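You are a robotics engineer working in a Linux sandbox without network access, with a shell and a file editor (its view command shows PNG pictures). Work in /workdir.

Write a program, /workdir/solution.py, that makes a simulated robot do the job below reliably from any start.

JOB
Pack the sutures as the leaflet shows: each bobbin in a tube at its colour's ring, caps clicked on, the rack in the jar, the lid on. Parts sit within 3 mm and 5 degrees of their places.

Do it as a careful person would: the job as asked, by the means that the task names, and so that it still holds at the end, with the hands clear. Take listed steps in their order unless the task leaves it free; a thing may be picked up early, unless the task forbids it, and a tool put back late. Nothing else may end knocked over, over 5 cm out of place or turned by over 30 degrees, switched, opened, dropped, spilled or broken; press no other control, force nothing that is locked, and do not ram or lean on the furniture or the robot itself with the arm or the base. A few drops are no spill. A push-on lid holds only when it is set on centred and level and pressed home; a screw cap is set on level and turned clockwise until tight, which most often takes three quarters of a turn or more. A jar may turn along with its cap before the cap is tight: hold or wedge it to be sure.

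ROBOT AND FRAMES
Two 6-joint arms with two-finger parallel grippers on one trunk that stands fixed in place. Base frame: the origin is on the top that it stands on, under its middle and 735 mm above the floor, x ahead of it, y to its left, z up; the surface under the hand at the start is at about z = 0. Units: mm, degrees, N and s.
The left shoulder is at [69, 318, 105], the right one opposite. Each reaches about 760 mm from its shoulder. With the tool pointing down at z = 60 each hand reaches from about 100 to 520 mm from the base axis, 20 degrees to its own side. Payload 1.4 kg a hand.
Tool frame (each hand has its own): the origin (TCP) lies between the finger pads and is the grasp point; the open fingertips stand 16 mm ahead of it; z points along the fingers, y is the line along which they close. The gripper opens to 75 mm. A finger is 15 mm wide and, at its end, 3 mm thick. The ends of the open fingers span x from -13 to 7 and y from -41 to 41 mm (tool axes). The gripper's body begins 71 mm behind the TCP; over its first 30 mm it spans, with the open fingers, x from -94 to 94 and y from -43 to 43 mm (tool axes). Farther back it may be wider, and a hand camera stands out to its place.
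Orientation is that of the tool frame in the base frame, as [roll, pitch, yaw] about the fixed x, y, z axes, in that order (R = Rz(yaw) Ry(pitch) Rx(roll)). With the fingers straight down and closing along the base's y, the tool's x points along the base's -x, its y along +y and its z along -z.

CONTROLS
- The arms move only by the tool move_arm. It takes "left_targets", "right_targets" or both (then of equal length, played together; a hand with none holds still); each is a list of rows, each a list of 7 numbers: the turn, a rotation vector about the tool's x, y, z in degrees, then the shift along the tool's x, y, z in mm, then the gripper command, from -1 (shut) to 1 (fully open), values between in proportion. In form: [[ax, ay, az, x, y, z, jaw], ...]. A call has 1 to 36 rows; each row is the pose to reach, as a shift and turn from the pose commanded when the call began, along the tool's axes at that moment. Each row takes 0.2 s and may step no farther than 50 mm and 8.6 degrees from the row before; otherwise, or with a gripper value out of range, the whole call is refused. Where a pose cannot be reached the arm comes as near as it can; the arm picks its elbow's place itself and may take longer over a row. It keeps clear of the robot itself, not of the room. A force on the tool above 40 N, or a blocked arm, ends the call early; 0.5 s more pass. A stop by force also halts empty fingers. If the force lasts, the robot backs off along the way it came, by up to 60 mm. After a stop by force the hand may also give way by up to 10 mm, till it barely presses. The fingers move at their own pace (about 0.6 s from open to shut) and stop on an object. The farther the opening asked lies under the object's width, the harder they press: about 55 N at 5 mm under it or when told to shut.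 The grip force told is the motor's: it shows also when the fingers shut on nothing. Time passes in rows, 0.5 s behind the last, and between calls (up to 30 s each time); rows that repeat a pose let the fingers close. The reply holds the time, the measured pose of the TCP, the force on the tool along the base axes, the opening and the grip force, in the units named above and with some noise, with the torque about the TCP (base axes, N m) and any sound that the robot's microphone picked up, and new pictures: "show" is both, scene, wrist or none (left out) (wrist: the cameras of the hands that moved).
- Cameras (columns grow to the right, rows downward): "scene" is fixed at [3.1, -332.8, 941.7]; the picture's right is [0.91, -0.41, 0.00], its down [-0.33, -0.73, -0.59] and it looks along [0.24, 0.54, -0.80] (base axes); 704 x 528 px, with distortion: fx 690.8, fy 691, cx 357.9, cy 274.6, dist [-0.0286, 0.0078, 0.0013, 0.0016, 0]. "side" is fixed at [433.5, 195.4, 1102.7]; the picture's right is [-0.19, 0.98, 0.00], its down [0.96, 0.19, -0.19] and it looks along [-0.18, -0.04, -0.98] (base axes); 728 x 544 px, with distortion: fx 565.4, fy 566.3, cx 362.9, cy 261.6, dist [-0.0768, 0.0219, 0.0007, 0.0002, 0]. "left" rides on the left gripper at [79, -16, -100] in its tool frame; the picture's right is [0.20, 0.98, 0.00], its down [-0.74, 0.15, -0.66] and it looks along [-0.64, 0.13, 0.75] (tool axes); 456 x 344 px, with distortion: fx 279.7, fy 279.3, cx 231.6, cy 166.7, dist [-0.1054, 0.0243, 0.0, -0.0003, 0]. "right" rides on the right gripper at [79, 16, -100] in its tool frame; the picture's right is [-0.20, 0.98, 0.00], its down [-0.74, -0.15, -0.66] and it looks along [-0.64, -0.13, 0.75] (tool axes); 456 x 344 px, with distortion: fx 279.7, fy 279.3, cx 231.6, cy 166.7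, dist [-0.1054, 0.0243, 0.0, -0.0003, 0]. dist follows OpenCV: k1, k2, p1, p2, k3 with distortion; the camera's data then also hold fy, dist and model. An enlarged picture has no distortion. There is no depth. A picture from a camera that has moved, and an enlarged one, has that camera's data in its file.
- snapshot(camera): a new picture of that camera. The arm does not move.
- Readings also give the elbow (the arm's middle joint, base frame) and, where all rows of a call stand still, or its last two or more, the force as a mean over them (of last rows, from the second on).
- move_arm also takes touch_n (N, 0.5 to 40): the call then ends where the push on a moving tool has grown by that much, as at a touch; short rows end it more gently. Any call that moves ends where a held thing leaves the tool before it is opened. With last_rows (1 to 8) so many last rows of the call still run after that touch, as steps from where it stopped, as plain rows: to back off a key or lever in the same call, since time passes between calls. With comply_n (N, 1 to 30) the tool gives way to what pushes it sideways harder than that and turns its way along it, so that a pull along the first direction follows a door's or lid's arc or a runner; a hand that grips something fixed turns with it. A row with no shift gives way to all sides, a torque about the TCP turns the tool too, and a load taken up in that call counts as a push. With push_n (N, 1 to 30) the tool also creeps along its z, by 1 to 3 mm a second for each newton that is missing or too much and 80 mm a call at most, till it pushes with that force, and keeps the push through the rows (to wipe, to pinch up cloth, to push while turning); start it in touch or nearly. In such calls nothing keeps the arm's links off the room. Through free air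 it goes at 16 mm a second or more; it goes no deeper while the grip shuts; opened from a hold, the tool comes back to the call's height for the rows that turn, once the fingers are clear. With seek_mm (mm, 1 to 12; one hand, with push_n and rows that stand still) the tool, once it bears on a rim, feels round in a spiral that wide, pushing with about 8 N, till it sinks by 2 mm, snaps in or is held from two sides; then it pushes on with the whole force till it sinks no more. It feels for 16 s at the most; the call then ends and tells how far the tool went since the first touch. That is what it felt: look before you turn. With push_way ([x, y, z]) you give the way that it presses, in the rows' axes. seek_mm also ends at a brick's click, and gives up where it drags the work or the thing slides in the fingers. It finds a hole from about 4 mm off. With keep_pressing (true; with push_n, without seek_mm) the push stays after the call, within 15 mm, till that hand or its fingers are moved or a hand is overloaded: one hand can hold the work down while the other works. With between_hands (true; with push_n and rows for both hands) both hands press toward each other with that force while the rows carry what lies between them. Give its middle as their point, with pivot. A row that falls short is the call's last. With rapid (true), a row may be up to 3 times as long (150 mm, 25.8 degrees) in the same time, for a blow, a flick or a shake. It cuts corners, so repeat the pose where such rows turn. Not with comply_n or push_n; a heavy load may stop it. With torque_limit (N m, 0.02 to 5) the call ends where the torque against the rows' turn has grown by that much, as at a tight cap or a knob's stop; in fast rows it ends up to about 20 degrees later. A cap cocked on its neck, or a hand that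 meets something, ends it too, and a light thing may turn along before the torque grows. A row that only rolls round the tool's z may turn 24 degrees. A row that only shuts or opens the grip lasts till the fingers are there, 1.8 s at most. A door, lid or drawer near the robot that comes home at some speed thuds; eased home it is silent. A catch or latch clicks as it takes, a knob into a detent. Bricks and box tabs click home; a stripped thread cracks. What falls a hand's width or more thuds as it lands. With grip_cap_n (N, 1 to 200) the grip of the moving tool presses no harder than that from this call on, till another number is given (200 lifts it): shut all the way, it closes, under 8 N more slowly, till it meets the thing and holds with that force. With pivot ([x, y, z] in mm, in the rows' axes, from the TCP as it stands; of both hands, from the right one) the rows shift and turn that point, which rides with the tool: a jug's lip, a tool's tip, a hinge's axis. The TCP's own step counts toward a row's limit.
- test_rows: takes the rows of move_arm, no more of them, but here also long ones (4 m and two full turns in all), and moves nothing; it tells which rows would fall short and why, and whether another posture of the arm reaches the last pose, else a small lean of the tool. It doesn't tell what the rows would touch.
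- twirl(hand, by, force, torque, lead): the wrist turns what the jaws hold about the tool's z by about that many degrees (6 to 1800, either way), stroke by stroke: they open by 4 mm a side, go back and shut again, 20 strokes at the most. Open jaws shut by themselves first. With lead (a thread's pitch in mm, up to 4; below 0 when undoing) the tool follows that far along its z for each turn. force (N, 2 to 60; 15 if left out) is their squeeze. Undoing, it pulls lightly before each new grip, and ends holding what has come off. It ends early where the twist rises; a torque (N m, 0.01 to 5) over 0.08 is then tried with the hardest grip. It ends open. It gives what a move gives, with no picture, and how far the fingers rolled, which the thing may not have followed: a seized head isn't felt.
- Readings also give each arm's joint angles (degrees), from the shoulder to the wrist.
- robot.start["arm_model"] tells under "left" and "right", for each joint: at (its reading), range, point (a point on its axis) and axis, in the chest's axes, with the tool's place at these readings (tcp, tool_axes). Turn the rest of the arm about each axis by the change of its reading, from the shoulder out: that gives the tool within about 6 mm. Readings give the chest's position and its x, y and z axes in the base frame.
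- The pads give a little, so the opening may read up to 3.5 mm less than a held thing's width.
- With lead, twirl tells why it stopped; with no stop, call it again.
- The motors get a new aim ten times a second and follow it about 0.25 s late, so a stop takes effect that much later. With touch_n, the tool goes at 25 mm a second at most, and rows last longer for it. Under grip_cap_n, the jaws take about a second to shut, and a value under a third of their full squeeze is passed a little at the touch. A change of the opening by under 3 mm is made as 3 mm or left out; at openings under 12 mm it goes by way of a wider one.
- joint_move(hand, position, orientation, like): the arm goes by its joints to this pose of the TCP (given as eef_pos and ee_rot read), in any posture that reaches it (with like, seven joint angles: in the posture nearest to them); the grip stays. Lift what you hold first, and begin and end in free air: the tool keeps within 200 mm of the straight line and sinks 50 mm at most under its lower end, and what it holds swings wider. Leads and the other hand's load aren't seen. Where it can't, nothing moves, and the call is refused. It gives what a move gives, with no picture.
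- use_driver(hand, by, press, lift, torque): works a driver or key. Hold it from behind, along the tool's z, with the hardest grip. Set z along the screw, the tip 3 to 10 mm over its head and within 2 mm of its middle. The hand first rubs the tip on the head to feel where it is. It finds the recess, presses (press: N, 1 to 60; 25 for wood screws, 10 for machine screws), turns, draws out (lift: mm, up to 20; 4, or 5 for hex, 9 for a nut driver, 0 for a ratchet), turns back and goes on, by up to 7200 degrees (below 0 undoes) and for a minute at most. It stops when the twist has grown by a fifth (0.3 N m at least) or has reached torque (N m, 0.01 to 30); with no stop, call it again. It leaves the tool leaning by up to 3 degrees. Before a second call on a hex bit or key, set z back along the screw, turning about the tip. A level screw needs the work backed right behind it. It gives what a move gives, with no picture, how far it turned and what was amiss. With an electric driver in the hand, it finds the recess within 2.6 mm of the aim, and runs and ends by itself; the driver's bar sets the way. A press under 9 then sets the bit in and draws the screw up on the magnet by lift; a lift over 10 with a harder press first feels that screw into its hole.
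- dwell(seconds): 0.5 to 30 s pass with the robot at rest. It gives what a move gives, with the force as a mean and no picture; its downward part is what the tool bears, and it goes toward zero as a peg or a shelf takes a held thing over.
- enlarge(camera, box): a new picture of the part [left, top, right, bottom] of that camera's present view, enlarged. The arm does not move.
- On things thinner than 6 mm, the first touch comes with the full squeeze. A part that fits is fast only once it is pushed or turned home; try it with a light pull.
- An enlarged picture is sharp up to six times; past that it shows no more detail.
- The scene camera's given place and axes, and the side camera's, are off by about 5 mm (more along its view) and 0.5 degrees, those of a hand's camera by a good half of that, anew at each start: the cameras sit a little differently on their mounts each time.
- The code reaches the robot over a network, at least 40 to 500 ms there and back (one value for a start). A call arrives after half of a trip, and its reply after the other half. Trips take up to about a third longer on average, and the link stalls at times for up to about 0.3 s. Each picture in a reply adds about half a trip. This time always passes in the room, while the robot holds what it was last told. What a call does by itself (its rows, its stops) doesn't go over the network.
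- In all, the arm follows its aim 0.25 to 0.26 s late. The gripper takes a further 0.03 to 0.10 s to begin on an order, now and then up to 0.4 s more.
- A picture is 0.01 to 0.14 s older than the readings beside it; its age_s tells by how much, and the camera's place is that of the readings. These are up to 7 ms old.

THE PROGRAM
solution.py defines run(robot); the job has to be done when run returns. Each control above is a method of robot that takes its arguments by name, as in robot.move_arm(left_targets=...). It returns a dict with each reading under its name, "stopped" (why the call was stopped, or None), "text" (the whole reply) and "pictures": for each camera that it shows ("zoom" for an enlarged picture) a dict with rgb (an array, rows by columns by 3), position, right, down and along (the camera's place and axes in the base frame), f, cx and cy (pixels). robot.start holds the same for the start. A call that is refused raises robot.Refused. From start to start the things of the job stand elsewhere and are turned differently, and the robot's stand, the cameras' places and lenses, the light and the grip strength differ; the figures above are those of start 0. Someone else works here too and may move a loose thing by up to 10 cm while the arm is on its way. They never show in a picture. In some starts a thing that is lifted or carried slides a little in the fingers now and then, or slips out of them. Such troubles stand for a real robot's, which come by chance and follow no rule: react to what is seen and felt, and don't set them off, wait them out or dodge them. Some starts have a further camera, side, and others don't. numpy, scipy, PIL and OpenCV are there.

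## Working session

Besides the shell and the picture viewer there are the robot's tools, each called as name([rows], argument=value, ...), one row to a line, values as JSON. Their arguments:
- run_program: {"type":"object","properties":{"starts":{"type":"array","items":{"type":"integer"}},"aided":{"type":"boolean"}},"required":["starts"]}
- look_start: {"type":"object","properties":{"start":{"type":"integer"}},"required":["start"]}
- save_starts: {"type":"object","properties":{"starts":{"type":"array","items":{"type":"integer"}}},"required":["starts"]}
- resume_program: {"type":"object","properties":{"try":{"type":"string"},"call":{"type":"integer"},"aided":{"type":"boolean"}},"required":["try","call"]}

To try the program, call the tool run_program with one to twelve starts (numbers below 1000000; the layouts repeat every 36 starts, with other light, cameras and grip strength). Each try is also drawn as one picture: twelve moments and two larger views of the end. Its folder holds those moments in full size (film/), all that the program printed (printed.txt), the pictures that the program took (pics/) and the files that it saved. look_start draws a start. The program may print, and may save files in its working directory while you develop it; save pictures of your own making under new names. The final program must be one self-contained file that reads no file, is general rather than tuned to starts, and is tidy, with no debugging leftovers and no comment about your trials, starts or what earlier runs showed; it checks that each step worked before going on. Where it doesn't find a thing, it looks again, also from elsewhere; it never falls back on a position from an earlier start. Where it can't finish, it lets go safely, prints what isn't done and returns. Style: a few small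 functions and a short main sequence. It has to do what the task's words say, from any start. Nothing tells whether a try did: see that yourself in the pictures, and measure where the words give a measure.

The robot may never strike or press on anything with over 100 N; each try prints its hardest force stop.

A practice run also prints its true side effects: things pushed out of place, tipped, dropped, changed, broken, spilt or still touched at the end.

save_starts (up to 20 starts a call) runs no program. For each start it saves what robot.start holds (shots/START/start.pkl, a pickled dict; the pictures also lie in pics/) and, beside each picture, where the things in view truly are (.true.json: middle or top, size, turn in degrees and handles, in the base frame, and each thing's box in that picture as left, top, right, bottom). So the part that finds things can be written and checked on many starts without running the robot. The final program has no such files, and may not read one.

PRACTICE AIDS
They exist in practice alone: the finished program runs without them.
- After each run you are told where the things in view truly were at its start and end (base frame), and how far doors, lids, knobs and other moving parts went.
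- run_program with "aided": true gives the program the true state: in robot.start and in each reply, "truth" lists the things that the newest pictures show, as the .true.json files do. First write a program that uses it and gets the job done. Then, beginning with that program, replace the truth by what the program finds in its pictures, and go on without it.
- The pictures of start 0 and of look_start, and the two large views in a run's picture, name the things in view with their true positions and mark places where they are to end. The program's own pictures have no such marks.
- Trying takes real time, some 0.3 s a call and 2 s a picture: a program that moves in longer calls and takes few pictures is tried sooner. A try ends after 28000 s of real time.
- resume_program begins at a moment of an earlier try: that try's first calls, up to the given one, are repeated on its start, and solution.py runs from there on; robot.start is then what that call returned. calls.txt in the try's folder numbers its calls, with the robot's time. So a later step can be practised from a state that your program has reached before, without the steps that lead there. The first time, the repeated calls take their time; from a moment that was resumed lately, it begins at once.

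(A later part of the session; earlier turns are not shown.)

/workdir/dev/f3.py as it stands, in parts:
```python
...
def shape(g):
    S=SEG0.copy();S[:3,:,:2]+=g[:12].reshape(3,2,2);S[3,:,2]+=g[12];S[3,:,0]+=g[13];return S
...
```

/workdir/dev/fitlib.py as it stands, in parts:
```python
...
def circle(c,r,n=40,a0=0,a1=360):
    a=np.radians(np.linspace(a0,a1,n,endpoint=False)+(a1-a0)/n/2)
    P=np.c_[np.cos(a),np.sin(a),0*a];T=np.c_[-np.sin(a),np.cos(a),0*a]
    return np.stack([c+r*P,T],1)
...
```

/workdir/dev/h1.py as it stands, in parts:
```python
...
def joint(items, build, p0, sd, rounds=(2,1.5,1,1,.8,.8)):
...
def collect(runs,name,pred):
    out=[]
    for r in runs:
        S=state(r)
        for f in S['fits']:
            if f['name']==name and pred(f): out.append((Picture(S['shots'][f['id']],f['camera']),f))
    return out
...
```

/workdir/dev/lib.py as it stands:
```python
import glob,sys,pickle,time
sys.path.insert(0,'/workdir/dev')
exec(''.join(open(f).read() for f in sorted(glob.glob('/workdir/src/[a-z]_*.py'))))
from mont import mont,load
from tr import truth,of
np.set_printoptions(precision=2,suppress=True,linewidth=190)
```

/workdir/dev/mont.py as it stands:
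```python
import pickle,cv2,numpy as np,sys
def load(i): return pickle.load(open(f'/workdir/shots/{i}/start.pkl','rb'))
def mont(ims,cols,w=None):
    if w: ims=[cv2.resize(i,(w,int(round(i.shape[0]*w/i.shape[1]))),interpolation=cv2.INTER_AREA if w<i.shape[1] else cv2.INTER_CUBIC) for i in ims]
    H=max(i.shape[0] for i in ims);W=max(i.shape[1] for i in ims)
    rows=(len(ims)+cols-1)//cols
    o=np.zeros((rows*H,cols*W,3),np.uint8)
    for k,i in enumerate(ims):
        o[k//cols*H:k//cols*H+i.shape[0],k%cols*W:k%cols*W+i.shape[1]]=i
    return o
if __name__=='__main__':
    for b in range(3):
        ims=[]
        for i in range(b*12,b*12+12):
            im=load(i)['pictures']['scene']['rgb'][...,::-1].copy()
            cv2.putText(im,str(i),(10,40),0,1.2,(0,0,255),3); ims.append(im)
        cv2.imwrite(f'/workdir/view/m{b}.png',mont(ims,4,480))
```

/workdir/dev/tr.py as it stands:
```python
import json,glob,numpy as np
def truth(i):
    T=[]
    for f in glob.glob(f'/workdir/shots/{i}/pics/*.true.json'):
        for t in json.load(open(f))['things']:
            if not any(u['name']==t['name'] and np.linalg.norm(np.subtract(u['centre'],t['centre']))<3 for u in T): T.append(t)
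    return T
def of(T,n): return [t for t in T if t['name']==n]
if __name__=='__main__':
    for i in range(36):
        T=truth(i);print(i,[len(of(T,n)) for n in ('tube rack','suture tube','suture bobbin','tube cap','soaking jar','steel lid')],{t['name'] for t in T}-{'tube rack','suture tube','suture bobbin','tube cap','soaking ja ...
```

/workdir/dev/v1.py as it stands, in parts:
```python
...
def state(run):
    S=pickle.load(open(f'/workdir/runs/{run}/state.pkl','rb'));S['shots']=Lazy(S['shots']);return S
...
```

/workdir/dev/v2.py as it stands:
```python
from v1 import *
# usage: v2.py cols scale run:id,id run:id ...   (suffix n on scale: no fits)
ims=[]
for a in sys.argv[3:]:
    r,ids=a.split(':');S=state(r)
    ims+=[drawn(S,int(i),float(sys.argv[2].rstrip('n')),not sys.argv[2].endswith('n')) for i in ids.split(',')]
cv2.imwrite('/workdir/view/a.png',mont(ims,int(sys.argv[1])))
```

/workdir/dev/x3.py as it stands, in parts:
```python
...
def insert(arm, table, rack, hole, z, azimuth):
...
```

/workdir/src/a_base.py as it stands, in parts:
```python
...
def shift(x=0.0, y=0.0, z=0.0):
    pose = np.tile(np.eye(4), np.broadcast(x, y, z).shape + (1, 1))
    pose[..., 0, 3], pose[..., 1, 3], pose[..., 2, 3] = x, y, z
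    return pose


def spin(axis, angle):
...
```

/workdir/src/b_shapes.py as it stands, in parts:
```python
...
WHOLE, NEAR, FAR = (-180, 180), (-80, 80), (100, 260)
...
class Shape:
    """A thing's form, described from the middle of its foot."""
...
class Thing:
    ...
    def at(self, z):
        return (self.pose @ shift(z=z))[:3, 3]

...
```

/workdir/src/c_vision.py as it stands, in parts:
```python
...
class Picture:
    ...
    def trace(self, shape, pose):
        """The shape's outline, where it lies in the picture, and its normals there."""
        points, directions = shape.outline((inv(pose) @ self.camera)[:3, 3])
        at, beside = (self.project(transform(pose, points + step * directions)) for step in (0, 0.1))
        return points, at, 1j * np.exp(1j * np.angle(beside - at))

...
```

View /workdir/view/a.png

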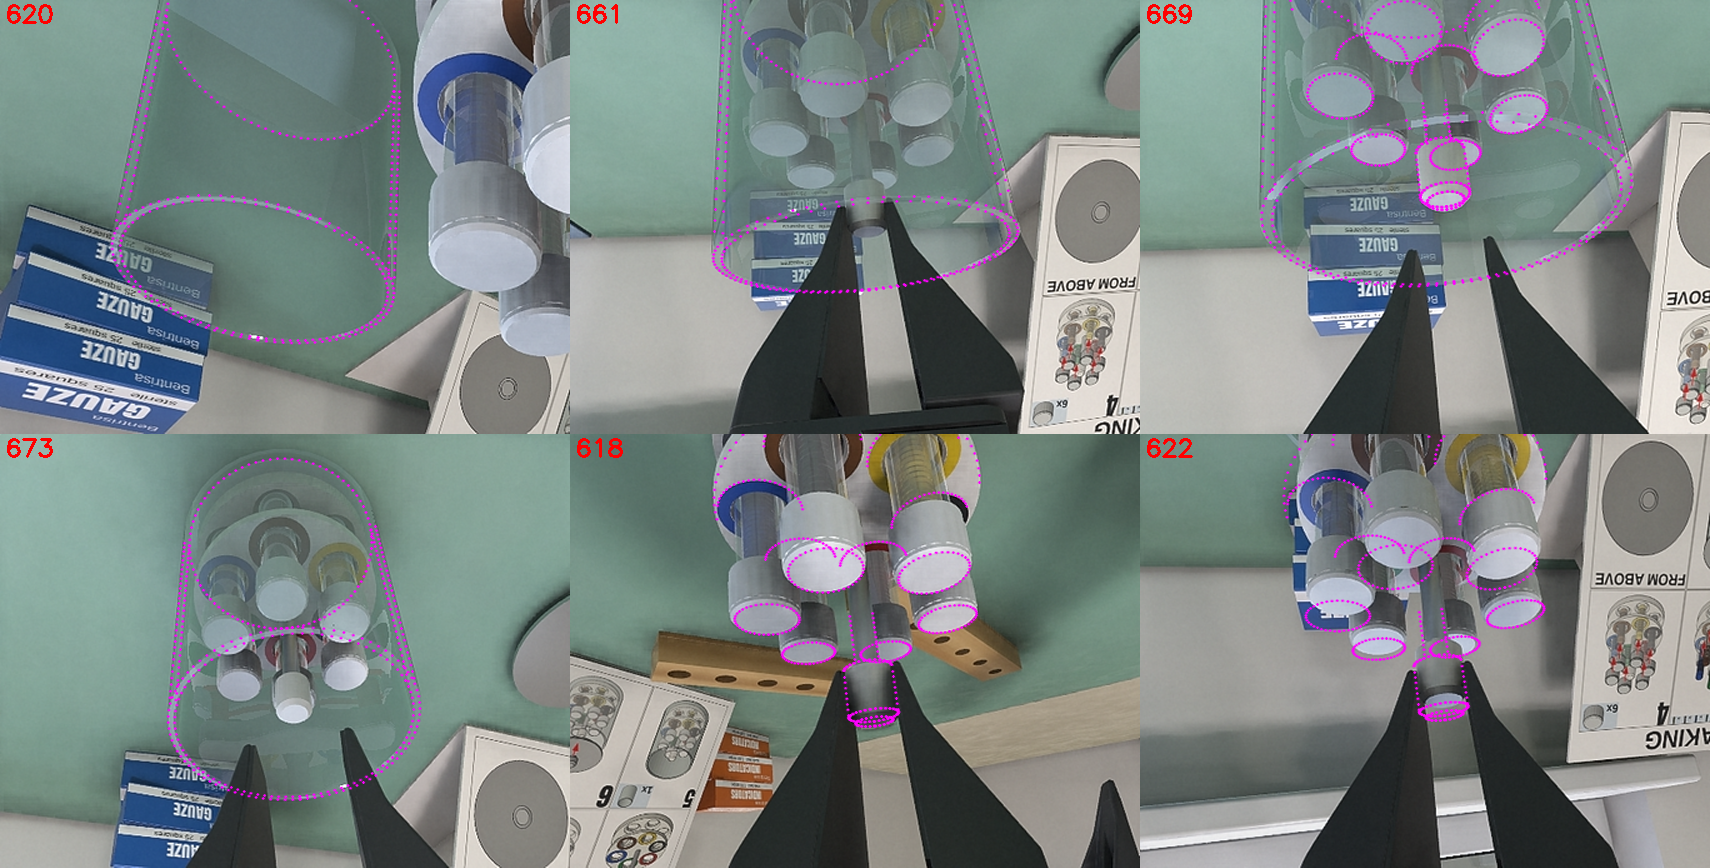

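```bash
cd /workdir/dev; cat h1.py; python - <<'EOF'
import sys; sys.path.insert(0,'/workdir/dev')
from lib import *
for i in (0,5,14): print([t for t in truth(i) if t['name'] in('soaking jar','steel lid','tube rack')])
EOF
for s in 0 1 4 6 7; do echo == $s; awk '/MOVE right full rack/{p=1} p' ../runs/014_start$s/log.txt | grep -E "fit (jar|lid)" | sed -E 's/lean.*TRUTH/ TRUTH/' | cut -c14-110 | head -16; done
```

```text
from v1 import *
# joint fit of dimensions over many pictures
def joint(items, build, p0, sd, rounds=(2,1.5,1,1,.8,.8)):
    p=np.array(p0,float);M=[np.zeros(6) for _ in items]
    for w in rounds:
        rowsA=[];rowsb=[];n=len(p);N=n+6*len(items)
        for k,(P,start,spread,hidden) in enumerate(items):
            def tr(p,m,eye=None):
                pose=start@to_pose(m);s=build(p,hidden)
                pts,d=s.outline((inv(start)@P.camera)[:3,3]);return P.project(transform(pose,pts)),P.project(transform(pose,pts+.1*d))
            at,b=tr(p,M[k]);nor=1j*np.exp(1j*np.angle(b-at))
            off,sure=P.edges(at,nor,round(3*w));sh=sure*np.exp(-.5*(off/w)**2);tot=sh.sum(1)+1e-9;r=sh@off/tot;wt=np.sqrt(tot/(tot+.3))/(2*w)
            A=np.zeros((len(at),N))
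            for j in range(n):
                q=p.copy();q[j]+=1e-3;a2=tr(q,M[k])[0]
                if len(a2)==len(at):A[:,j]=((a2-at)/nor).real/1e-3
                else:
                    q[j]-=2e-3;A[:,j]=-((tr(q,M[k])[0]-at)/nor).real/1e-3
            for j in range(6):
                A[:,n+6*k+j]=((tr(p,M[k]+1e-3*np.eye(6)[j])[0]-at)/nor).real/1e-3
            rowsA.append(A*wt[:,None]);rowsb.append(r*wt)
        pr=np.r_[sd,np.concatenate([it[2] for it in items])];cur=np.r_[p-p0,np.concatenate(M)]
        A=np.vstack(rowsA+[np.diag(1/pr)]);b=np.r_[np.concatenate(rowsb),-cur/pr]
        x=np.linalg.lstsq(A,b,rcond=None)[0];p+=x[:n]
        for k in range(len(items)):M[k]+=x[n+6*k:n+6*k+6]
    print('dims',p,'+-',np.sqrt(np.diag(inv(A.T@A)))[:n]);print(np.array(M)[:,:5].T)
    return p,[it[1]@to_pose(m) for it,m in zip(items,M)]
def show(items,poses,build,p,name='a',cols=3,sc=2,n=6):
    ims=[]
    for (P,_,_,hid),pose in list(zip(items,poses))[:n]:
        im=cv2.resize(P.shot['rgb'][...,::-1],None,fx=sc,fy=sc,interpolation=cv2.INTER_CUBIC);at=P.trace(build(p,hid),pose)[1]
        for a in at: cv2.circle(im,(int(((a.real+.5)*sc-.5)*8),int(((a.imag+.5)*sc-.5)*8)),7,(255,0,255),-1,cv2.LINE_AA,3)
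        c=at.mean()*sc;x=int(np.clip(c.real-220,0,im.shape[1]-440));ims.append(im[:,x:x+440])
    cv2.imwrite(f'/workdir/view/{name}.png',mont(ims,cols))
def collect(runs,name,pred):
    out=[]
    for r in runs:
        S=state(r)
        for f in S['fits']:
            if f['name']==name and pred(f): out.append((Picture(S['shots'][f['id']],f['camera']),f))
    return out
R=['011_start0','011_start2']
if __name__=='__main__':
  if sys.argv[1]=='cap':
    its=collect(R,'cap',lambda f:f['pose'][2,3]<8 and f['share']>.8)
    items=[(P,standing(flat(f['pose']),4)@shift(*(P.camera[:2,3]-f['pose'][:2,3])*-(f['pose'][2,3]-4)/(P.camera[2,3]-10)),np.array([2,2,.5,.2,.2,.01]),0) for P,f in its]
    build=lambda p,h:Shape('cap',(),((0,p[0],16,WHOLE),(0,p[1],p[2],WHOLE),(0,p[3],p[4],NEAR)),((p[3],1,12),))
    p,poses=joint(items,build,[10,11,15,11,0],[.3,.3,.5,.3,.5],(3,2,2,1.5,1,1,1));show(items,poses,build,p,cols=4,n=4)
  if sys.argv[1]=='bob':
    its=collect(R,'bobbin',lambda f:f['pose'][2,3]<8 and f['hidden']<25)
    items=[(P,standing(flat(f['pose']@shift(z=55)),5),np.array([2,2,.5,.2,.2,.01]),0) for P,f in its]
    build=lambda p,h:Shape('b',(),((0,p[0],60,WHOLE),(0,p[1],p[2],WHOLE),(0,p[4],21,(-130,130))),((p[3],30,48),(p[1],51,57)))
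    p,poses=joint(items,build,[4.5,6,58,6,6.8],[.3,.3,.5,.3,.3],(4,3,3,2,2,1.5,1,1,1));show(items,poses,build,p,cols=4,n=4)
  if sys.argv[1]=='tube':
    its=collect(R,'tube',lambda f:f['pose'][2,3]<8 and 10<f['hidden']<25)
    items=[(P,standing(flat(f['pose']@shift(z=65)),5),np.array([2,2,.5,.2,.2,.01]),0) for P,f in its]
    build=lambda p,h:Shape('b',(),((0,p[0],72,WHOLE),(0,p[1],72,WHOLE),(0,p[3],23,WHOLE)),((p[2],35,68),))
    p,poses=joint(items,build,[7,8.5,8.5,9.5],[.3,.3,.3,.3],(4,3,3,2,2,1.5,1,1,1));show(items,poses,build,p,cols=4,n=4)
[{'name': 'tube rack', 'centre': [222.0, 218.0, 59.0], 'size': [94.0, 94.0, 118.0], 'yaw': -71.0, 'tilt': 0, 'foot_top_z': [0.0, 118.0], 'box': [371, 237, 421, 288]}, {'name': 'soaking jar', 'centre': [424.0, -144.0, 67.0], 'size': [107.0, 107.0, 134.0], 'yaw': -14.0, 'tilt': 0, 'foot_top_z': [0.0, 134.0], 'box': [142, 295, 221, 358]}, {'name': 'steel lid', 'centre': [430.0, 81.0, 19.0], 'size': [110.0, 110.0, 38.0], 'yaw': -9.0, 'tilt': 0, 'foot_top_z': [0.0, 38.0], 'box': [277, 326, 334, 385]}]
[{'name': 'tube rack', 'centre': [288.0, 126.0, 59.0], 'size': [94.0, 94.0, 118.0], 'yaw': -142.0, 'tilt': 0, 'foot_top_z': [0.0, 118.0], 'box': [369, 255, 414, 302]}, {'name': 'soaking jar', 'centre': [451.0, -237.0, 67.0], 'size': [107.0, 107.0, 134.0], 'yaw': 42.0, 'tilt': 0, 'foot_top_z': [0.0, 134.0], 'box': [436, 434, 510, 497]}, {'name': 'steel lid', 'centre': [435.0, -12.0, 19.0], 'size': [110.0, 110.0, 38.0], 'yaw': 10.0, 'tilt': 0, 'foot_top_z': [0.0, 38.0], 'box': [431, 323, 484, 376]}]
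[{'name': 'tube rack', 'centre': [375.0, -89.0, 59.0], 'size': [94.0, 94.0, 118.0], 'yaw': -1.0, 'tilt': 0, 'foot_top_z': [0.0, 118.0], 'box': [315, 208, 359, 256]}, {'name': 'soaking jar', 'centre': [718.0, -307.0, 67.0], 'size': [107.0, 107.0, 134.0], 'yaw': -98.0, 'tilt': 0, 'foot_top_z': [0.0, 134.0], 'box': [479, 109, 539, 182]}, {'name': 'steel lid', 'centre': [552.0, -169.0, 19.0], 'size': [110.0, 110.0, 38.0], 'yaw': 46.0, 'tilt': 0, 'foot_top_z': [0.0, 38.0], 'box': [386, 164, 435, 211]}]
== 0
 fit jar pic620 share 0.72 at[ 429.2 -140.8   -2.9]  TRUTH-fit[-5.1 -3.2  2.9] tilt 0
 fit jar pic661 share 0.62 at[ 430.8 -142.6   -1.2]  TRUTH-fit[-3.5  0.5  1.2] tilt 0
 fit jar pic669 share 0.59 at[ 430.8 -143.3   -0.9]  TRUTH-fit[-3.4  1.2  0.9] tilt 0
 fit jar pic673 share 0.71 at[ 431.2 -142.6   -2.2]  TRUTH-fit[-3.9  0.7  2.2] tilt 0
 fit lid pic675 share 0.93 at[430.7  80.8  -0.5]  TRUTH-fit[-0.8  0.1  0.5] tilt 0
 fit lid pic677 share 0.95 at[431.2  80.6   0.1]  TRUTH-fit[-1.2  0.4 -0.1] tilt 0
 fit lid pic679 share 0.93 at[430.8  80.6   0.1]  TRUTH-fit[-0.8  0.4 -0.1] tilt 0
 fit lid pic681 share 0.86 at[429.1  82.1   0.5]  TRUTH-fit[ 0.9 -1.1 -0.5] tilt 0
 fit lid pic683 share 0.88 at[429.4  82.2   0.4]  TRUTH-fit[ 0.6 -1.2 -0.4] tilt 0
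 fit lid pic686 share 0.84 at[427.9  80.5  31.1]  TRUTH-fit[ 0.1 -1.6 -0.1] tilt 0
 fit jar pic688 share 0.52 at[ 430.2 -142.1   -2.6]  TRUTH-fit[-3.   0.   2.6] tilt 0
 fit lid pic690 share 0.85 at[ 428.  -143.3  159.6]  TRUTH-fit[-1.2 -0.7  0.5] tilt 1
 fit lid pic693 share 0.85 at[ 429.  -142.7  133.7]  TRUTH-fit[-1.1 -0.4  0.3] tilt 0
 fit lid pic696 share 0.84 at[ 429.  -141.7  134.6]  TRUTH-fit[-1.  -0.3  0.4] tilt 0
 fit jar pic702 share 0.31 at[ 428.3 -141.7    0.6]  TRUTH-fit[-1.  -0.3 -0.6] tilt 0
 fit lid pic702 share 0.88 at[ 428.9 -140.9  125.9]  TRUTH-fit[-0.9 -1.2  0.1] tilt 0
== 1
 fit jar pic608 share 0.55 at[ 479.1 -115.2   -1.5]  TRUTH-fit[-4.8 -3.7  1.5] tilt 0
 fit jar pic617 share 0.66 at[ 485.2 -112.9   -0.5]  TRUTH-fit[-2.6  0.2  0.5] tilt 0
 fit jar pic625 share 0.58 at[ 484.9 -112.7   -0.9]  TRUTH-fit[-2.8 -0.3  0.9] tilt 0
 fit jar pic629 share 0.47 at[ 482.8 -112.6   -1.4]  TRUTH-fit[-1.3 -0.7  1.4] tilt 0
 fit lid pic631 share 0.88 at[415.4  34.4  -0.6]  TRUTH-fit[-2.4 -0.4  0.6] tilt 0
 fit lid pic633 share 0.86 at[415.5  34.2  -0.7]  TRUTH-fit[-2.5 -0.1  0.7] tilt 0
 fit lid pic635 share 0.86 at[415.7  34.   -0.9]  TRUTH-fit[-2.7 -0.   0.9] tilt 0
 fit lid pic639 share 0.80 at[415.6  34.3  -0.7]  TRUTH-fit[-2.6 -0.3  0.7] tilt 0
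 fit lid pic641 share 0.81 at[415.   34.8  -0.8]  TRUTH-fit[-2.  -0.8  0.8] tilt 0
 fit lid pic643 share 0.80 at[414.   36.   -0.4]  TRUTH-fit[-1.  -2.   0.4] tilt 0
 fit lid pic646 share 0.67 at[415.1  32.5  29.5]  TRUTH-fit[-2.2 -0.6  0.5] tilt 1
 fit jar pic648 share 0.34 at[ 483.3 -114.4   -1.7]  TRUTH-fit[-1.8  1.2  1.7] tilt 0
 fit lid pic650 share 0.79 at[ 481.5 -115.7  160.6]  TRUTH-fit[-1.6 -0.4  1.4] tilt 0
 fit lid pic652 share 0.75 at[ 483.7 -115.2  134.5]  TRUTH-fit[-1.8  0.1  0.5] tilt 1
 fit lid pic655 share 0.73 at[ 483.6 -115.2  134.6]  TRUTH-fit[-1.7  0.   0.4] tilt 1
 fit lid pic658 share 0.77 at[ 484.  -114.2  136. ]  TRUTH-fit[-2.1  0.2  1. ] tilt 0
== 4
 fit jar pic571 share 0.61 at[ 438.9 -164.7   -0.9]  TRUTH-fit[-3.7 -2.4  0.9] tilt 0
 fit jar pic600 share 0.56 at[ 439.6 -163.4   -0.7]  TRUTH-fit[-2.5 -2.7  0.7] tilt 0
 fit jar pic606 share 0.62 at[ 443.1 -163.1   -0.2]  TRUTH-fit[-2.6 -1.9  0.2] tilt 0
 fit jar pic610 share 0.53 at[ 440.4 -161.8   -2.1]  TRUTH-fit[-0.7 -2.8  2.1] tilt 0
 fit lid pic612 share 0.90 at[401.   98.1  -0.2]  TRUTH-fit[-1.  -1.1  0.2] tilt 0
 fit lid pic614 share 0.91 at[400.8  98.   -0.2]  TRUTH-fit[-0.8 -1.   0.2] tilt 0
 fit lid pic616 share 0.89 at[400.5  98.3  -0.3]  TRUTH-fit[-0.5 -1.4  0.3] tilt 0
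 fit lid pic620 share 0.85 at[400.7  98.1  -0.7]  TRUTH-fit[-0.7 -1.1  0.7] tilt 0
 fit lid pic622 share 0.84 at[400.5  98.3  -0.6]  TRUTH-fit[-0.5 -1.3  0.6] tilt 0
 fit lid pic625 share 0.79 at[400.3  97.2  29.9]  TRUTH-fit[-1.3 -1.3  0.1] tilt 0
 fit jar pic627 share 0.39 at[ 443.7 -164.5   -2.8]  TRUTH-fit[-3.3 -0.7  2.8] tilt 0
 fit lid pic629 share 0.78 at[ 443.4 -164.8  160.5]  TRUTH-fit[-1.3 -1.3  0.5] tilt 0
 fit lid pic631 share 0.76 at[ 443.3 -165.3  134.6]  TRUTH-fit[-1.3 -0.8  0.4] tilt 0
 fit lid pic634 share 0.76 at[ 443.3 -165.   134.8]  TRUTH-fit[-1.2 -1.   0.2] tilt 0
 fit lid pic637 share 0.76 at[ 443.2 -165.   134.8]  TRUTH-fit[-1.2 -1.   0.2] tilt 0
 fit jar pic643 share 0.19 at[ 446.9 -168.7   -4.5]  TRUTH-fit[-6.8  3.6  4.5] tilt 0
== 6
 fit jar pic572 share 0.76 at[ 440.7 -228.3   -1.3]  TRUTH-fit[-3.6 -1.7  1.3] tilt 0
 fit jar pic586 share 0.54 at[ 439.7 -228.5   -0.1]  TRUTH-fit[-2.5 -1.7  0.1] tilt 0
 fit jar pic593 share 0.56 at[ 439.6 -229.8   -0.7]  TRUTH-fit[-2.8 -0.3  0.7] tilt 0
 fit jar pic597 share 0.68 at[ 440.1 -229.6   -1.1]  TRUTH-fit[-2.8 -0.4  1.1] tilt 0
 fit lid pic599 share 0.88 at[440.3  -3.2  -0.2]  TRUTH-fit[-1.3 -0.8  0.2] tilt 0
 fit lid pic601 share 0.86 at[438.8  -1.5   0.6]  TRUTH-fit[ 0.2 -2.5 -0.6] tilt 0
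 fit lid pic603 share 0.87 at[439.1  -1.6   0.7]  TRUTH-fit[-0.1 -2.4 -0.7] tilt 0
 fit lid pic606 share 0.82 at[439.2  -2.    0.2]  TRUTH-fit[-0.2 -2.  -0.2] tilt 0
 fit lid pic609 share 0.82 at[438.6  -2.4  30.8]  TRUTH-fit[ 0.4 -1.7 -0.8] tilt 0
 fit jar pic611 share 0.43 at[ 439.2 -230.4   -0.7]  TRUTH-fit[-2.   0.4  0.7] tilt 0
 fit lid pic613 share 0.87 at[ 437.5 -231.4  161.6]  TRUTH-fit[-0.5 -1.7 -0.6] tilt 0
 fit lid pic616 share 0.87 at[ 438.3 -231.2  137.4]  TRUTH-fit[-1.3 -0.8 -0.4] tilt 0
 fit jar pic622 share 0.26 at[ 440.7 -233.9   -0.3]  TRUTH-fit[-3.6  4.   0.3] tilt 0
 fit jar pic628 share 0.32 at[ 448.3 -232.9   -1.3]  TRUTH-fit[-11.6   3.    1.3] tilt 0
 fit lid pic628 share 0.23 at[ 448.  -233.5  124.7]  TRUTH-fit[-11.2   2.6   1.3] tilt 0
== 7
 fit jar pic612 share 0.67 at[ 445.3 -140.2   -2. ]  TRUTH-fit[-4.1 -1.7  2. ] tilt 0
 fit jar pic627 share 0.51 at[ 445.4 -140.9   -0.1]  TRUTH-fit[-3.2 -0.2  0.1] tilt 0
 fit jar pic634 share 0.57 at[ 445.1 -140.6    0.3]  TRUTH-fit[-2.  -0.2 -0.3] tilt 0
 fit jar pic638 share 0.57 at[ 444.1 -140.2   -0.8]  TRUTH-fit[-1.  -1.1  0.8] tilt 0
 fit lid pic640 share 0.90 at[432.2  38.2   0.3]  TRUTH-fit[-1.2 -0.2 -0.3] tilt 0
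 fit lid pic642 share 0.84 at[431.1  39.4   0.9]  TRUTH-fit[-0.1 -1.4 -0.9] tilt 0
 fit lid pic644 share 0.83 at[430.7  39.8   1. ]  TRUTH-fit[ 0.3 -1.8 -1. ] tilt 0
 fit lid pic646 share 0.80 at[430.4  39.7   0.4]  TRUTH-fit[ 0.6 -1.7 -0.4] tilt 0
 fit lid pic649 share 0.79 at[430.6  40.1   0.5]  TRUTH-fit[ 0.4 -2.1 -0.5] tilt 0
 fit lid pic652 share 0.71 at[428.9  39.3  31. ]  TRUTH-fit[ 1.  -1.4 -1. ] tilt 1
 fit jar pic654 share 0.44 at[ 446.  -147.8   -2.2]  TRUTH-fit[-3.7 -0.3  2.2] tilt 0
 fit lid pic656 share 0.78 at[ 446.8 -148.7  160.1]  TRUTH-fit[-0.9  0.6 -0.1] tilt 0
 fit lid pic660 share 0.79 at[ 445.8 -148.6  134.2]  TRUTH-fit[-0.9  0.5 -0.2] tilt 1
 fit lid pic663 share 0.79 at[ 445.8 -148.1  135.3]  TRUTH-fit[-0.8 -0.9 -0.3] tilt 0
 fit jar pic669 share 0.27 at[ 453.5 -154.    -1.8]  TRUTH-fit[-11.5   5.    1.8] tilt 0
 fit jar pic675 share 0.27 at[ 453.1 -152.8   -2.5]  TRUTH-fit[-11.1   3.9   2.5] tilt 0
```

```bash
cd /workdir/dev; cat > h4.py <<'EOF'
from h1 import *
R=[f'014_start{s}' for s in (0,1,4,6,7)]
its=collect(R,'jar',lambda f:f['share']>.45)
items=[]
for P,f in its:
    T=[t for t in P.shot['truth'] if t['name']=='soaking jar']
    if not T or T[0]['tilt']: continue
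    # slide the fitted pose along the ray to the rim till its foot is at z=0
    rim=(f['pose']@shift(z=134))[:3,3];eye=P.camera[:3,3];k=1-1.5/norm(rim-eye)
    new=eye+(rim-eye)*k
    items.append((P,shift(*new)@shift(z=-134)@spin(2,0),np.array([1,1,.3,.15,.15,.01]),0))
    items[-1][1][2,3]=0
print(len(items))
build=lambda p,h:Shape('jar',(),((0,p[0],134,WHOLE),(0,p[1],134,WHOLE),(0,p[4],p[5],WHOLE)),((p[2],10,125),(p[3],10,125)))
p,poses=joint(items,build,[53,50.3,53,50.3,50.3,4],[.5,.5,.5,.5,.5,1],(3,2,2,1.5,1,1,1,.8,.8))
print(np.array([np.array([t for t in it[0].shot['truth'] if t['name']=='soaking jar'][0]['centre'])-(q@shift(z=67))[:3,3] for it,q in zip(items,poses)]).T)
ims=[]
for k in (0,1,2,5,6,9):
    P=items[k][0];im=cv2.resize(P.shot['rgb'][...,::-1],None,fx=4,fy=4,interpolation=cv2.INTER_CUBIC);pts,at,_=P.trace(build(p,0),poses[k])
    for a in at: cv2.circle(im,(int(((a.real+.5)*4-.5)*8),int(((a.imag+.5)*4-.5)*8)),12,(255,0,255),-1,cv2.LINE_AA,3)
    top=at[pts[:,2]>133];c=top[top.real.argmin()]*4;x=int(np.clip(c.real-80,0,im.shape[1]-520));y=int(np.clip(c.imag-330,0,im.shape[0]-480));ims.append(im[y:y+480,x:x+520])
cv2.imwrite('/workdir/view/a.png',mont(ims,3))
EOF
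python h4.py
```

```text
26
dims [52.99 50.33 52.89 49.98 49.94  4.98] +- [0.04 0.04 0.04 0.04 0.06 0.14]
[[-0.99 -1.79  0.2   0.32 -0.6  -1.27  0.21 -1.04  0.71  0.12 -1.02  0.28 -0.74  0.11  0.64 -0.35  0.28 -0.88  0.15 -0.15 -0.07  0.45 -1.29  0.08  0.59  0.44]
 [-0.29 -0.79 -0.26 -0.21 -0.34 -0.58  0.12 -0.54  0.5   0.15 -0.42  0.05 -0.41 -0.22 -0.06  0.4  -0.13 -0.09 -0.27 -0.16 -0.27 -0.02 -0.34 -0.06  0.15 -0.2 ]
 [-0.34 -0.28 -0.49 -0.2  -0.22 -0.37 -0.01 -0.13 -0.54 -0.59 -0.11 -0.04  0.15 -0.34  0.08 -0.33 -0.1   0.16  0.2  -0.12  0.14  0.3  -0.08  0.19  0.37  0.  ]
 [-0.01 -0.02 -0.12 -0.08 -0.01 -0.01  0.04  0.04  0.19  0.05 -0.11  0.04 -0.02 -0.05 -0.04  0.13 -0.07 -0.04 -0.09 -0.06 -0.08 -0.03 -0.02 -0.04  0.02 -0.1 ]
 [ 0.03 -0.09 -0.17 -0.13 -0.11 -0.06 -0.05 -0.14 -0.34 -0.03  0.26 -0.11 -0.07 -0.06 -0.15  0.08 -0.05 -0.04  0.05  0.17 -0.1  -0.07 -0.09 -0.04  0.04 -0.11]]
[[-1.04 -1.93 -1.72 -1.95 -1.87 -0.4   0.05 -2.1  -0.98 -1.58  0.14 -0.05 -1.38 -0.88 -1.23  0.35 -1.01 -1.26 -1.07 -1.62 -1.13 -0.36 -1.34 -1.59 -1.2  -0.15]
 [ 1.26 -2.1   0.74  1.42  1.47  0.95 -0.61 -2.46  1.05  0.45 -0.25  0.66 -1.71 -2.3  -1.62 -2.35  0.27 -1.76 -1.57 -0.31 -0.08  0.47 -1.16  0.03  0.11 -0.79]
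 [ 0.34  0.28  0.49  0.2   0.22  0.37  0.01  0.13  0.54  0.59  0.11  0.04 -0.15  0.34 -0.08  0.33  0.1  -0.16 -0.2   0.12 -0.14 -0.3   0.08 -0.19 -0.37 -0.  ]]
```

View /workdir/view/a.png

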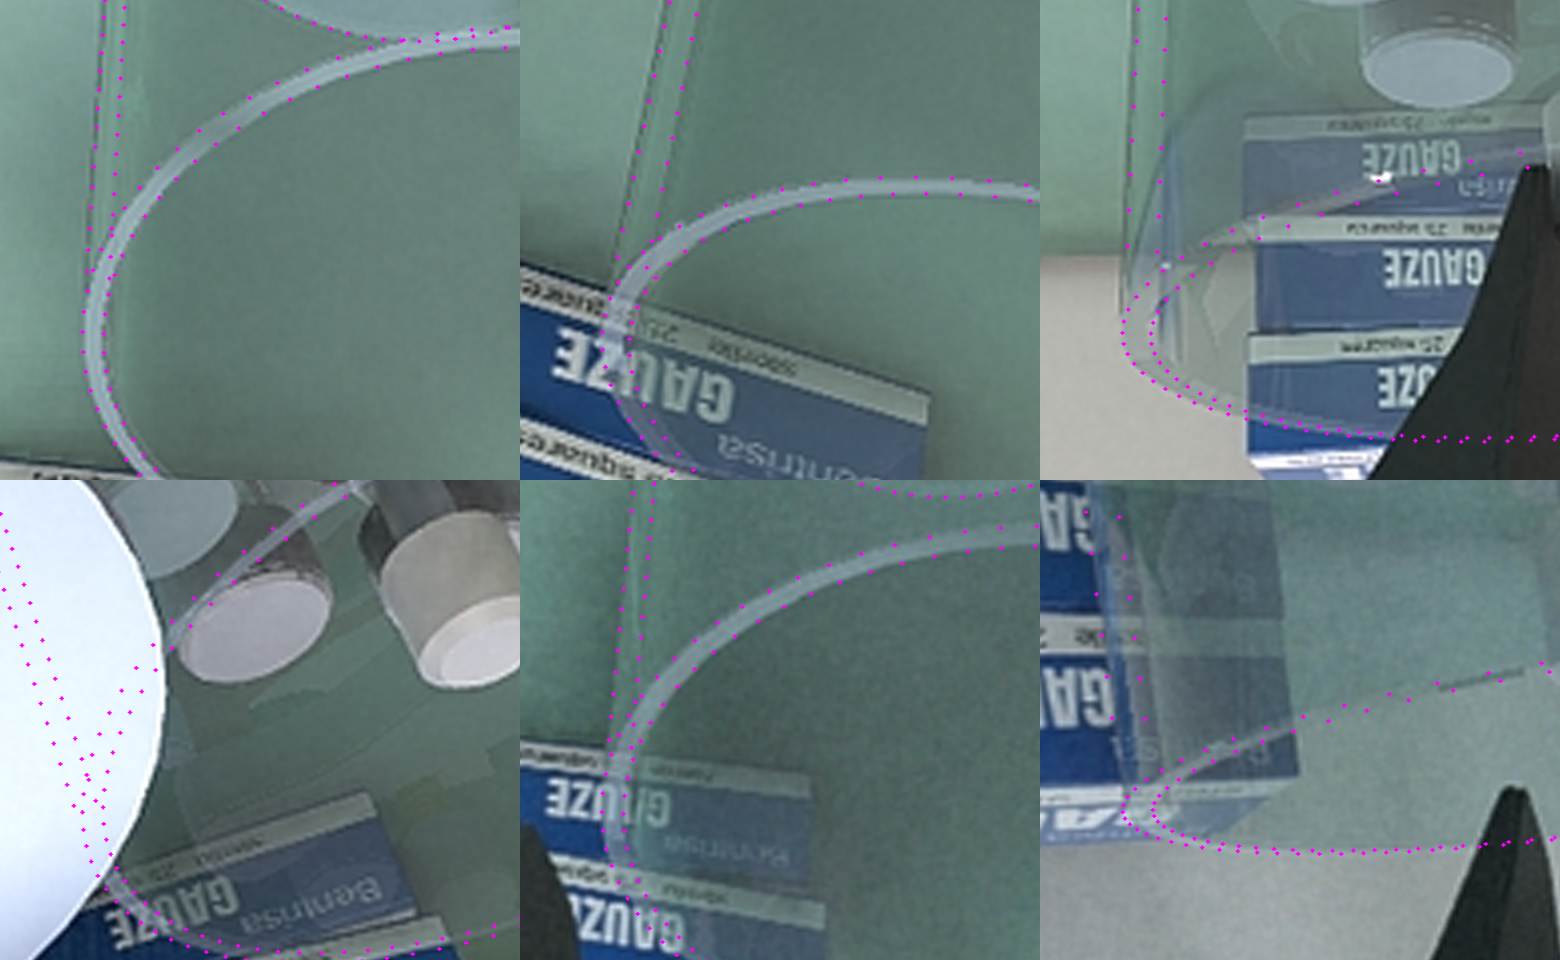

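```bash
cd /workdir/dev; grep -n -B14 -A12 "MISSING the block" ../runs/014_start3/log.txt | grep -vE "\]    l " | cut -c1-200; grep -h "COLOURS" ../runs/014_start*/log.txt | cut -c1-220
```

```text
107-[106  309.5]  fit rack pic106 share 0.93 at[  -7.9 -167.3  425.5] lean[ 7.7 56.1] moved[-0.4  0.4 -0.2 -0.1  0.   0.3] 
108-[106  309.5]  errors 7 rack [278.   185.07] worst 3.0 offsets [ 0.02  0.23  0.29 -2.52  1.18 -0.44]
109-[107  312.9]    r  8rows last[-66.32  16.18  91.28   1.  ] pos[188.4  37.  171.4] F[-1.3 -2.1 -1.1] open 74.9 gf 0.0  
110-[108  312.9]  fit rack pic108 share 0.91 at[  -4.5 -134.2  331.3] lean[ 6.9 55.1] moved[-0.6  0.5  0.2  0.1  0.1  0.3] 
111-[108  312.9]  errors 8 rack [277.95 185.18] worst 3.0 offsets [ 0.02  0.24  0.29 -2.5   1.17 -0.47]
112-[109  316.7]    r 10rows last[ 155.33  -27.95 -113.74    1.  ] pos[ 117.3 -140.3  179.5] F[0.3 0.4 0.4] open 74.9 gf 0.0  
113-[110  322.1]    r 24rows last[ 265.45 -130.96  -75.32    1.  ] pos[ 147.1 -446.3  185. ] F[ 0.9  1.  -1.6] open 74.9 gf 0.1  
114-[110  322.1] COSTS [0.36 0.37 0.7  0.74 0.96 1.16]
115-[110  322.1] MOVE left tube cost 1.16 tilt 5 az 360 40 drop 0
117-[112  327.3]  fit block of tubes pic112 share 0.66 at[470.2 246.4   6.6] lean[-0.5 -0. ] moved[ 0.5  4.6  6.6 -0.5 -0.   0.3] 
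118-[112  327.3]  fit tube pic112 share 0.68 at[469.7 266.4  11.6] lean[-0.5 -0.1] moved[-0.   0.   0.   0.  -0.1 -0. ] TRUTH-fit[-6.3  2.7 -6.6] tilt 0
120-[114  328.6]  fit block of tubes pic114 share 0.23 at[474.9 249.7   7.8] lean[-0.   0.1] moved[-0.1 -0.1  1.2 -0.   0.1  1.4] 
121:[114  328.6] MISSING the block of tubes is not where it was
123-[116  332.5]  sightings block of tubes pics [116] 1 0.37@466+246j 0.31@620+285j 0.28@556+285j 0.27@556+104j
126-[120  338.0]  sightings block of tubes pics [118, 120] 2 0.44@466+248j 0.33@468+328j 0.33@463+166j 0.29@542+253j
127-[120  338.0]  fit block of tubes pic118 share 0.90 at[465.1 246.4   0.2] lean[-0.3  0.1] moved[ 0.2  0.6  0.2 -0.3  0.1  0.4] 
128-[120  338.0]  fit block of tubes pic120 share 0.92 at[465.7 249.    0.7] lean[-0.3 -0. ] moved[-0.6  0.1  0.7 -0.3 -0.   0.6] 
129-[120  338.0] REFOUND [465.74 248.42   6.61]
130-[120  338.0] COSTS [0.36 0.37 0.69 0.74 1.14 1.34]
131-[120  338.0] MOVE left tube cost 1.34 tilt 5 az 360 40 drop 0
133-[122  343.1]  fit block of tubes pic122 share 0.72 at[463.8 246.6   1.2] lean[-0.  0.] moved[ 0.6 -3.1 -5.4 -0.   0.   0.4] 
[ 92  277.5] COLOURS 92 [[82.0, 105.0, 146.0], [143.0, 80.0, 79.0], [152.0, 142.0, 71.0], [69.0, 69.0, 71.0], [66.0, 102.0, 79.0], [68.0, 70.0, 67.0]]
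[ 94  281.5] COLOURS 94 [[90.0, 119.0, 107.0], [128.0, 90.0, 95.0], [81.0, 83.0, 89.0], [157.0, 148.0, 94.0], [118.0, 103.0, 100.0], [95.0, 114.0, 150.0]]
[100  338.4] COLOURS 100 [[88.0, 118.0, 167.0], [158.0, 91.0, 93.0], [168.0, 161.0, 85.0], [75.0, 77.0, 81.0], [74.0, 114.0, 92.0], [101.0, 89.0, 79.0]]
[102  342.7] COLOURS 102 [[118.0, 110.0, 110.0], [99.0, 124.0, 168.0], [102.0, 149.0, 128.0], [167.0, 115.0, 122.0], [111.0, 117.0, 127.0], [175.0, 169.0, 124.0]]
[ 88  268.9] COLOURS 88 [[92.0, 113.0, 152.0], [160.0, 88.0, 84.0], [170.0, 153.0, 76.0], [80.0, 78.0, 76.0], [81.0, 120.0, 89.0], [102.0, 83.0, 68.0]]
[ 90  273.0] COLOURS 90 [[108.0, 144.0, 119.0], [150.0, 100.0, 101.0], [97.0, 94.0, 96.0], [180.0, 165.0, 99.0], [138.0, 113.0, 102.0], [109.0, 127.0, 163.0]]
[ 92  267.1] COLOURS 92 [[78.0, 102.0, 144.0], [142.0, 79.0, 77.0], [157.0, 147.0, 74.0], [69.0, 70.0, 69.0], [72.0, 106.0, 82.0], [68.0, 70.0, 68.0]]
[ 94  270.4] COLOURS 94 [[81.0, 99.0, 126.0], [74.0, 106.0, 84.0], [143.0, 81.0, 79.0], [76.0, 76.0, 79.0], [160.0, 149.0, 77.0], [116.0, 96.0, 82.0]]
[ 89  280.0] COLOURS 89 [[95.0, 111.0, 140.0], [147.0, 83.0, 81.0], [157.0, 144.0, 75.0], [68.0, 66.0, 66.0], [72.0, 120.0, 85.0], [91.0, 73.0, 57.0]]
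[ 91  283.9] COLOURS 91 [[92.0, 92.0, 97.0], [141.0, 132.0, 93.0], [108.0, 93.0, 86.0], [88.0, 105.0, 138.0], [89.0, 121.0, 102.0], [136.0, 94.0, 97.0]]
[ 92  291.1] COLOURS 92 [[92.0, 113.0, 146.0], [146.0, 84.0, 82.0], [157.0, 146.0, 72.0], [75.0, 74.0, 74.0], [76.0, 120.0, 89.0], [102.0, 83.0, 65.0]]
[ 94  294.9] COLOURS 94 [[93.0, 96.0, 102.0], [164.0, 153.0, 93.0], [122.0, 103.0, 92.0], [93.0, 116.0, 157.0], [99.0, 139.0, 117.0], [153.0, 106.0, 110.0]]
[ 88  264.2] COLOURS 88 [[136.0, 118.0, 99.0], [152.0, 80.0, 78.0], [160.0, 147.0, 74.0], [74.0, 74.0, 73.0], [74.0, 110.0, 84.0], [99.0, 84.0, 71.0]]
[ 90  268.1] COLOURS 90 [[161.0, 151.0, 108.0], [113.0, 101.0, 99.0], [92.0, 113.0, 153.0], [97.0, 138.0, 115.0], [160.0, 103.0, 107.0], [101.0, 103.0, 110.0]]
[ 92  270.3] COLOURS 92 [[93.0, 118.0, 162.0], [167.0, 92.0, 90.0], [180.0, 164.0, 83.0], [83.0, 81.0, 82.0], [84.0, 124.0, 95.0], [85.0, 81.0, 78.0]]
[ 94  274.3] COLOURS 94 [[90.0, 88.0, 91.0], [139.0, 125.0, 77.0], [127.0, 103.0, 87.0], [94.0, 117.0, 160.0], [96.0, 143.0, 112.0], [168.0, 96.0, 96.0]]
```

```bash
cd /workdir/dev; python v2.py 4 1 014_start3:112,114 014_start0:92,94 014_start8:88,90 014_start4:92 014_start9:92; sed -n '/sightings block of tubes/p' ../runs/014_start3/log.txt | head -2 | cut -c1-200;  grep "fit block of tubes" ../runs/014_start3/log.txt | head -2 | cut -c1-200
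```

```text
[ 80  206.4]  sightings block of tubes pics [28, 30, 32] 22 0.44@465+248j 0.37@687-161j 0.36@464+169j 0.34@525+266j
[ 84  230.4]  sightings block of tubes pics [82, 84] 2 0.46@465+248j 0.33@463+168j 0.32@467+328j 0.28@541+253j
[ 84  230.4]  fit block of tubes pic82 share 0.90 at[465.2 247.    0.4] lean[-0.3  0.1] moved[ 0.1  0.3  0.4 -0.3  0.1  0.5] 
[ 84  230.4]  fit block of tubes pic84 share 0.92 at[465.5 248.5   0.7] lean[-0.4 -0.1] moved[ 0.5  1.1  0.7 -0.4 -0.1  0.6] 
```

View /workdir/view/a.png

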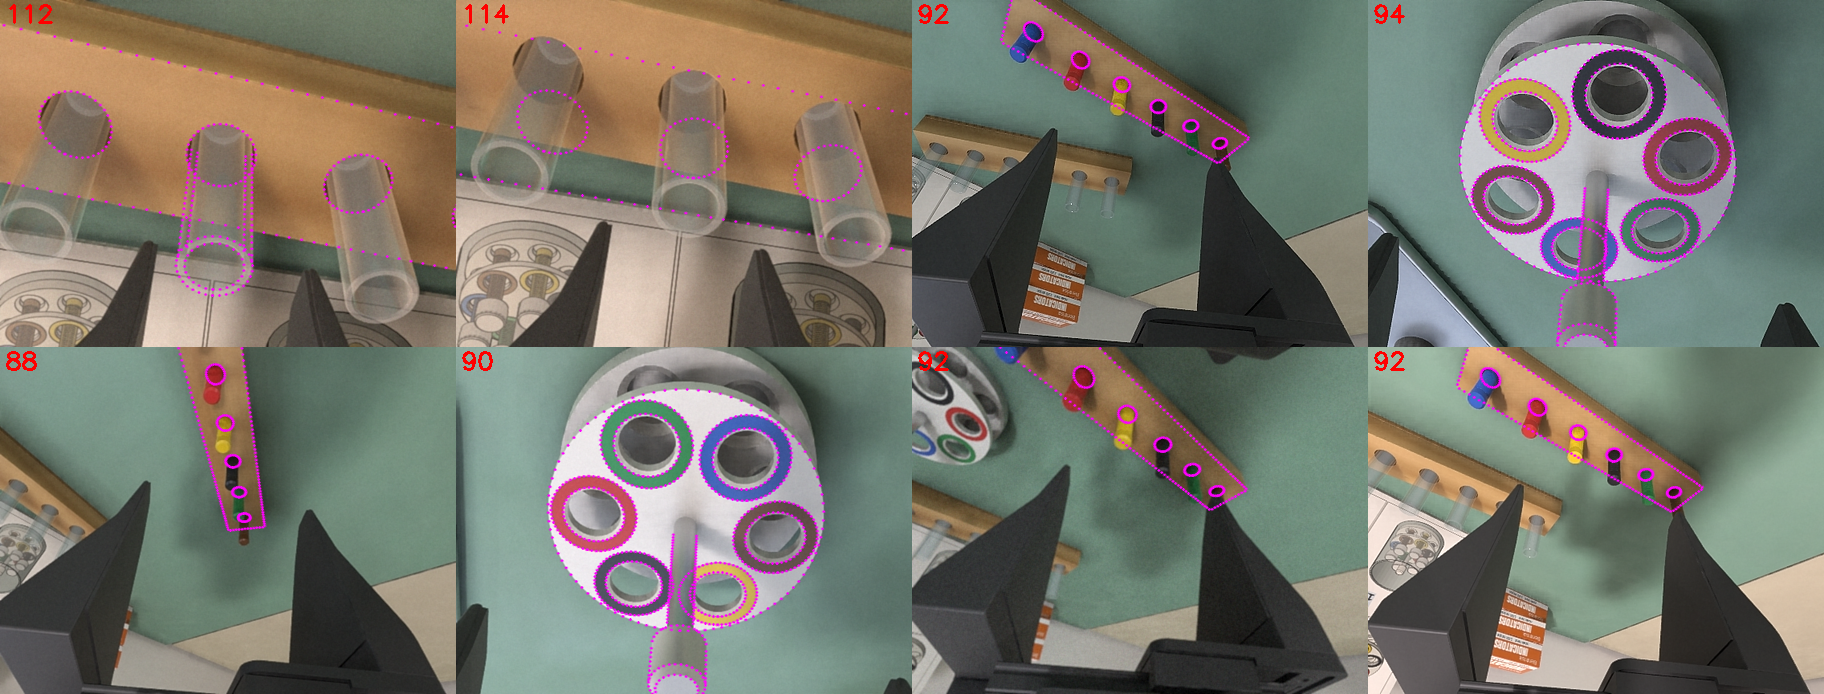

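```bash
cd /workdir/dev; grep -E "^\[(11[1-5]|12[1-3]) " ../runs/014_start3/log.txt | cut -c1-200; python - <<'EOF'
from v1 import *
S=state('014_start3')
for i in (112,114,122,124): 
    s=S['shots'][i];print(i,{k:v for k,v in s.items() if k not in('rgb','truth','right','down')},S['cams'][i][:3,3])
EOF
sed -n 108,124p ../runs/014_start3/calls.txt | cut -c1-200; python v2.py 4 1n 014_start3:112,122,114,124
```

```text
[111  327.3]    l 21rows last[  12.48 -365.95   76.77   -0.17] pos[465.5 269.3 103.4] F[-7.6  1.  -1.9] open 31.4 gf 0.0  
[112  327.3]  fit block of tubes pic112 share 0.66 at[470.2 246.4   6.6] lean[-0.5 -0. ] moved[ 0.5  4.6  6.6 -0.5 -0.   0.3] 
[112  327.3]  fit tube pic112 share 0.68 at[469.7 266.4  11.6] lean[-0.5 -0.1] moved[-0.   0.   0.   0.  -0.1 -0. ] TRUTH-fit[-6.3  2.7 -6.6] tilt 0
[113  328.6]    l  2rows last[-2.62 -1.87  2.5  -0.17] pos[468.4 266.6 103.1] F[-4.1 -0.3 -1.4] open 31.4 gf 0.1  
[114  328.6]  fit block of tubes pic114 share 0.23 at[474.9 249.7   7.8] lean[-0.   0.1] moved[-0.1 -0.1  1.2 -0.   0.1  1.4] 
[114  328.6] MISSING the block of tubes is not where it was
[115  332.5]    l 15rows last[ 159.2     3.86 -124.78   -0.17] pos[303.9 260.2 221. ] F[-1.2  0.8 -2.9] open 31.4 gf 0.0  
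[121  343.1]    l 15rows last[-100.91  -26.62  145.42   -0.17] pos[468.8 269.7 109.3] F[-6.6  1.5 -2. ] open 31.4 gf 0.0  
[122  343.1]  fit block of tubes pic122 share 0.72 at[463.8 246.6   1.2] lean[-0.  0.] moved[ 0.6 -3.1 -5.4 -0.   0.   0.4] 
[122  343.1]  fit tube pic122 share 0.68 at[463.8 266.7   6.3] lean[ 0.1 -0.2] moved[ 0.1 -0.   0.1  0.1 -0.1 -0. ] TRUTH-fit[-0.8  2.4 -1.3] tilt 0
[123  344.6]    l  3rows last[ 2.41 -1.39 14.27 -0.17] pos[465.7 269.9  95.4] F[2.9 0.  1.1] open 31.4 gf 0.0  
112 {'position': array([382.6, 248.9, 199.4]), 'along': array([ 0.67,  0.17, -0.72]), 'f': 658.9, 'cx': 234.7, 'cy': 344.3, 'age_s': 0.045, 'id': 112} [372.96 254.3  197.55]
114 {'position': array([386.2, 246.4, 198.9]), 'along': array([ 0.67,  0.17, -0.72]), 'f': 642.7, 'cx': 231.0, 'cy': 322.5, 'age_s': 0.045, 'id': 114} [376.54 251.78 197.03]
122 {'position': array([387.6, 248.4, 205.9]), 'along': array([ 0.67,  0.18, -0.72]), 'f': 645.1, 'cx': 233.2, 'cy': 351.4, 'age_s': 0.026, 'id': 122} [377.75 253.76 204.08]
124 {'position': array([384.6, 248.3, 192. ]), 'along': array([ 0.66,  0.18, -0.73]), 'f': 626.6, 'cx': 243.3, 'cy': 323.6, 'age_s': 0.029, 'id': 124} [374.89 253.67 190.2 ]
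108 313.0 s enlarge
109 316.7 s move_arm
110 322.1 s move_arm
111 327.3 s move_arm
112 327.4 s enlarge
113 328.6 s move_arm
114 328.8 s enlarge
115 332.5 s move_arm
116 332.6 s enlarge
117 335.5 s move_arm
118 335.6 s enlarge
119 338.0 s move_arm
120 338.1 s enlarge
121 343.1 s move_arm
122 343.2 s enlarge
123 344.6 s move_arm
124 344.7 s enlarge
```

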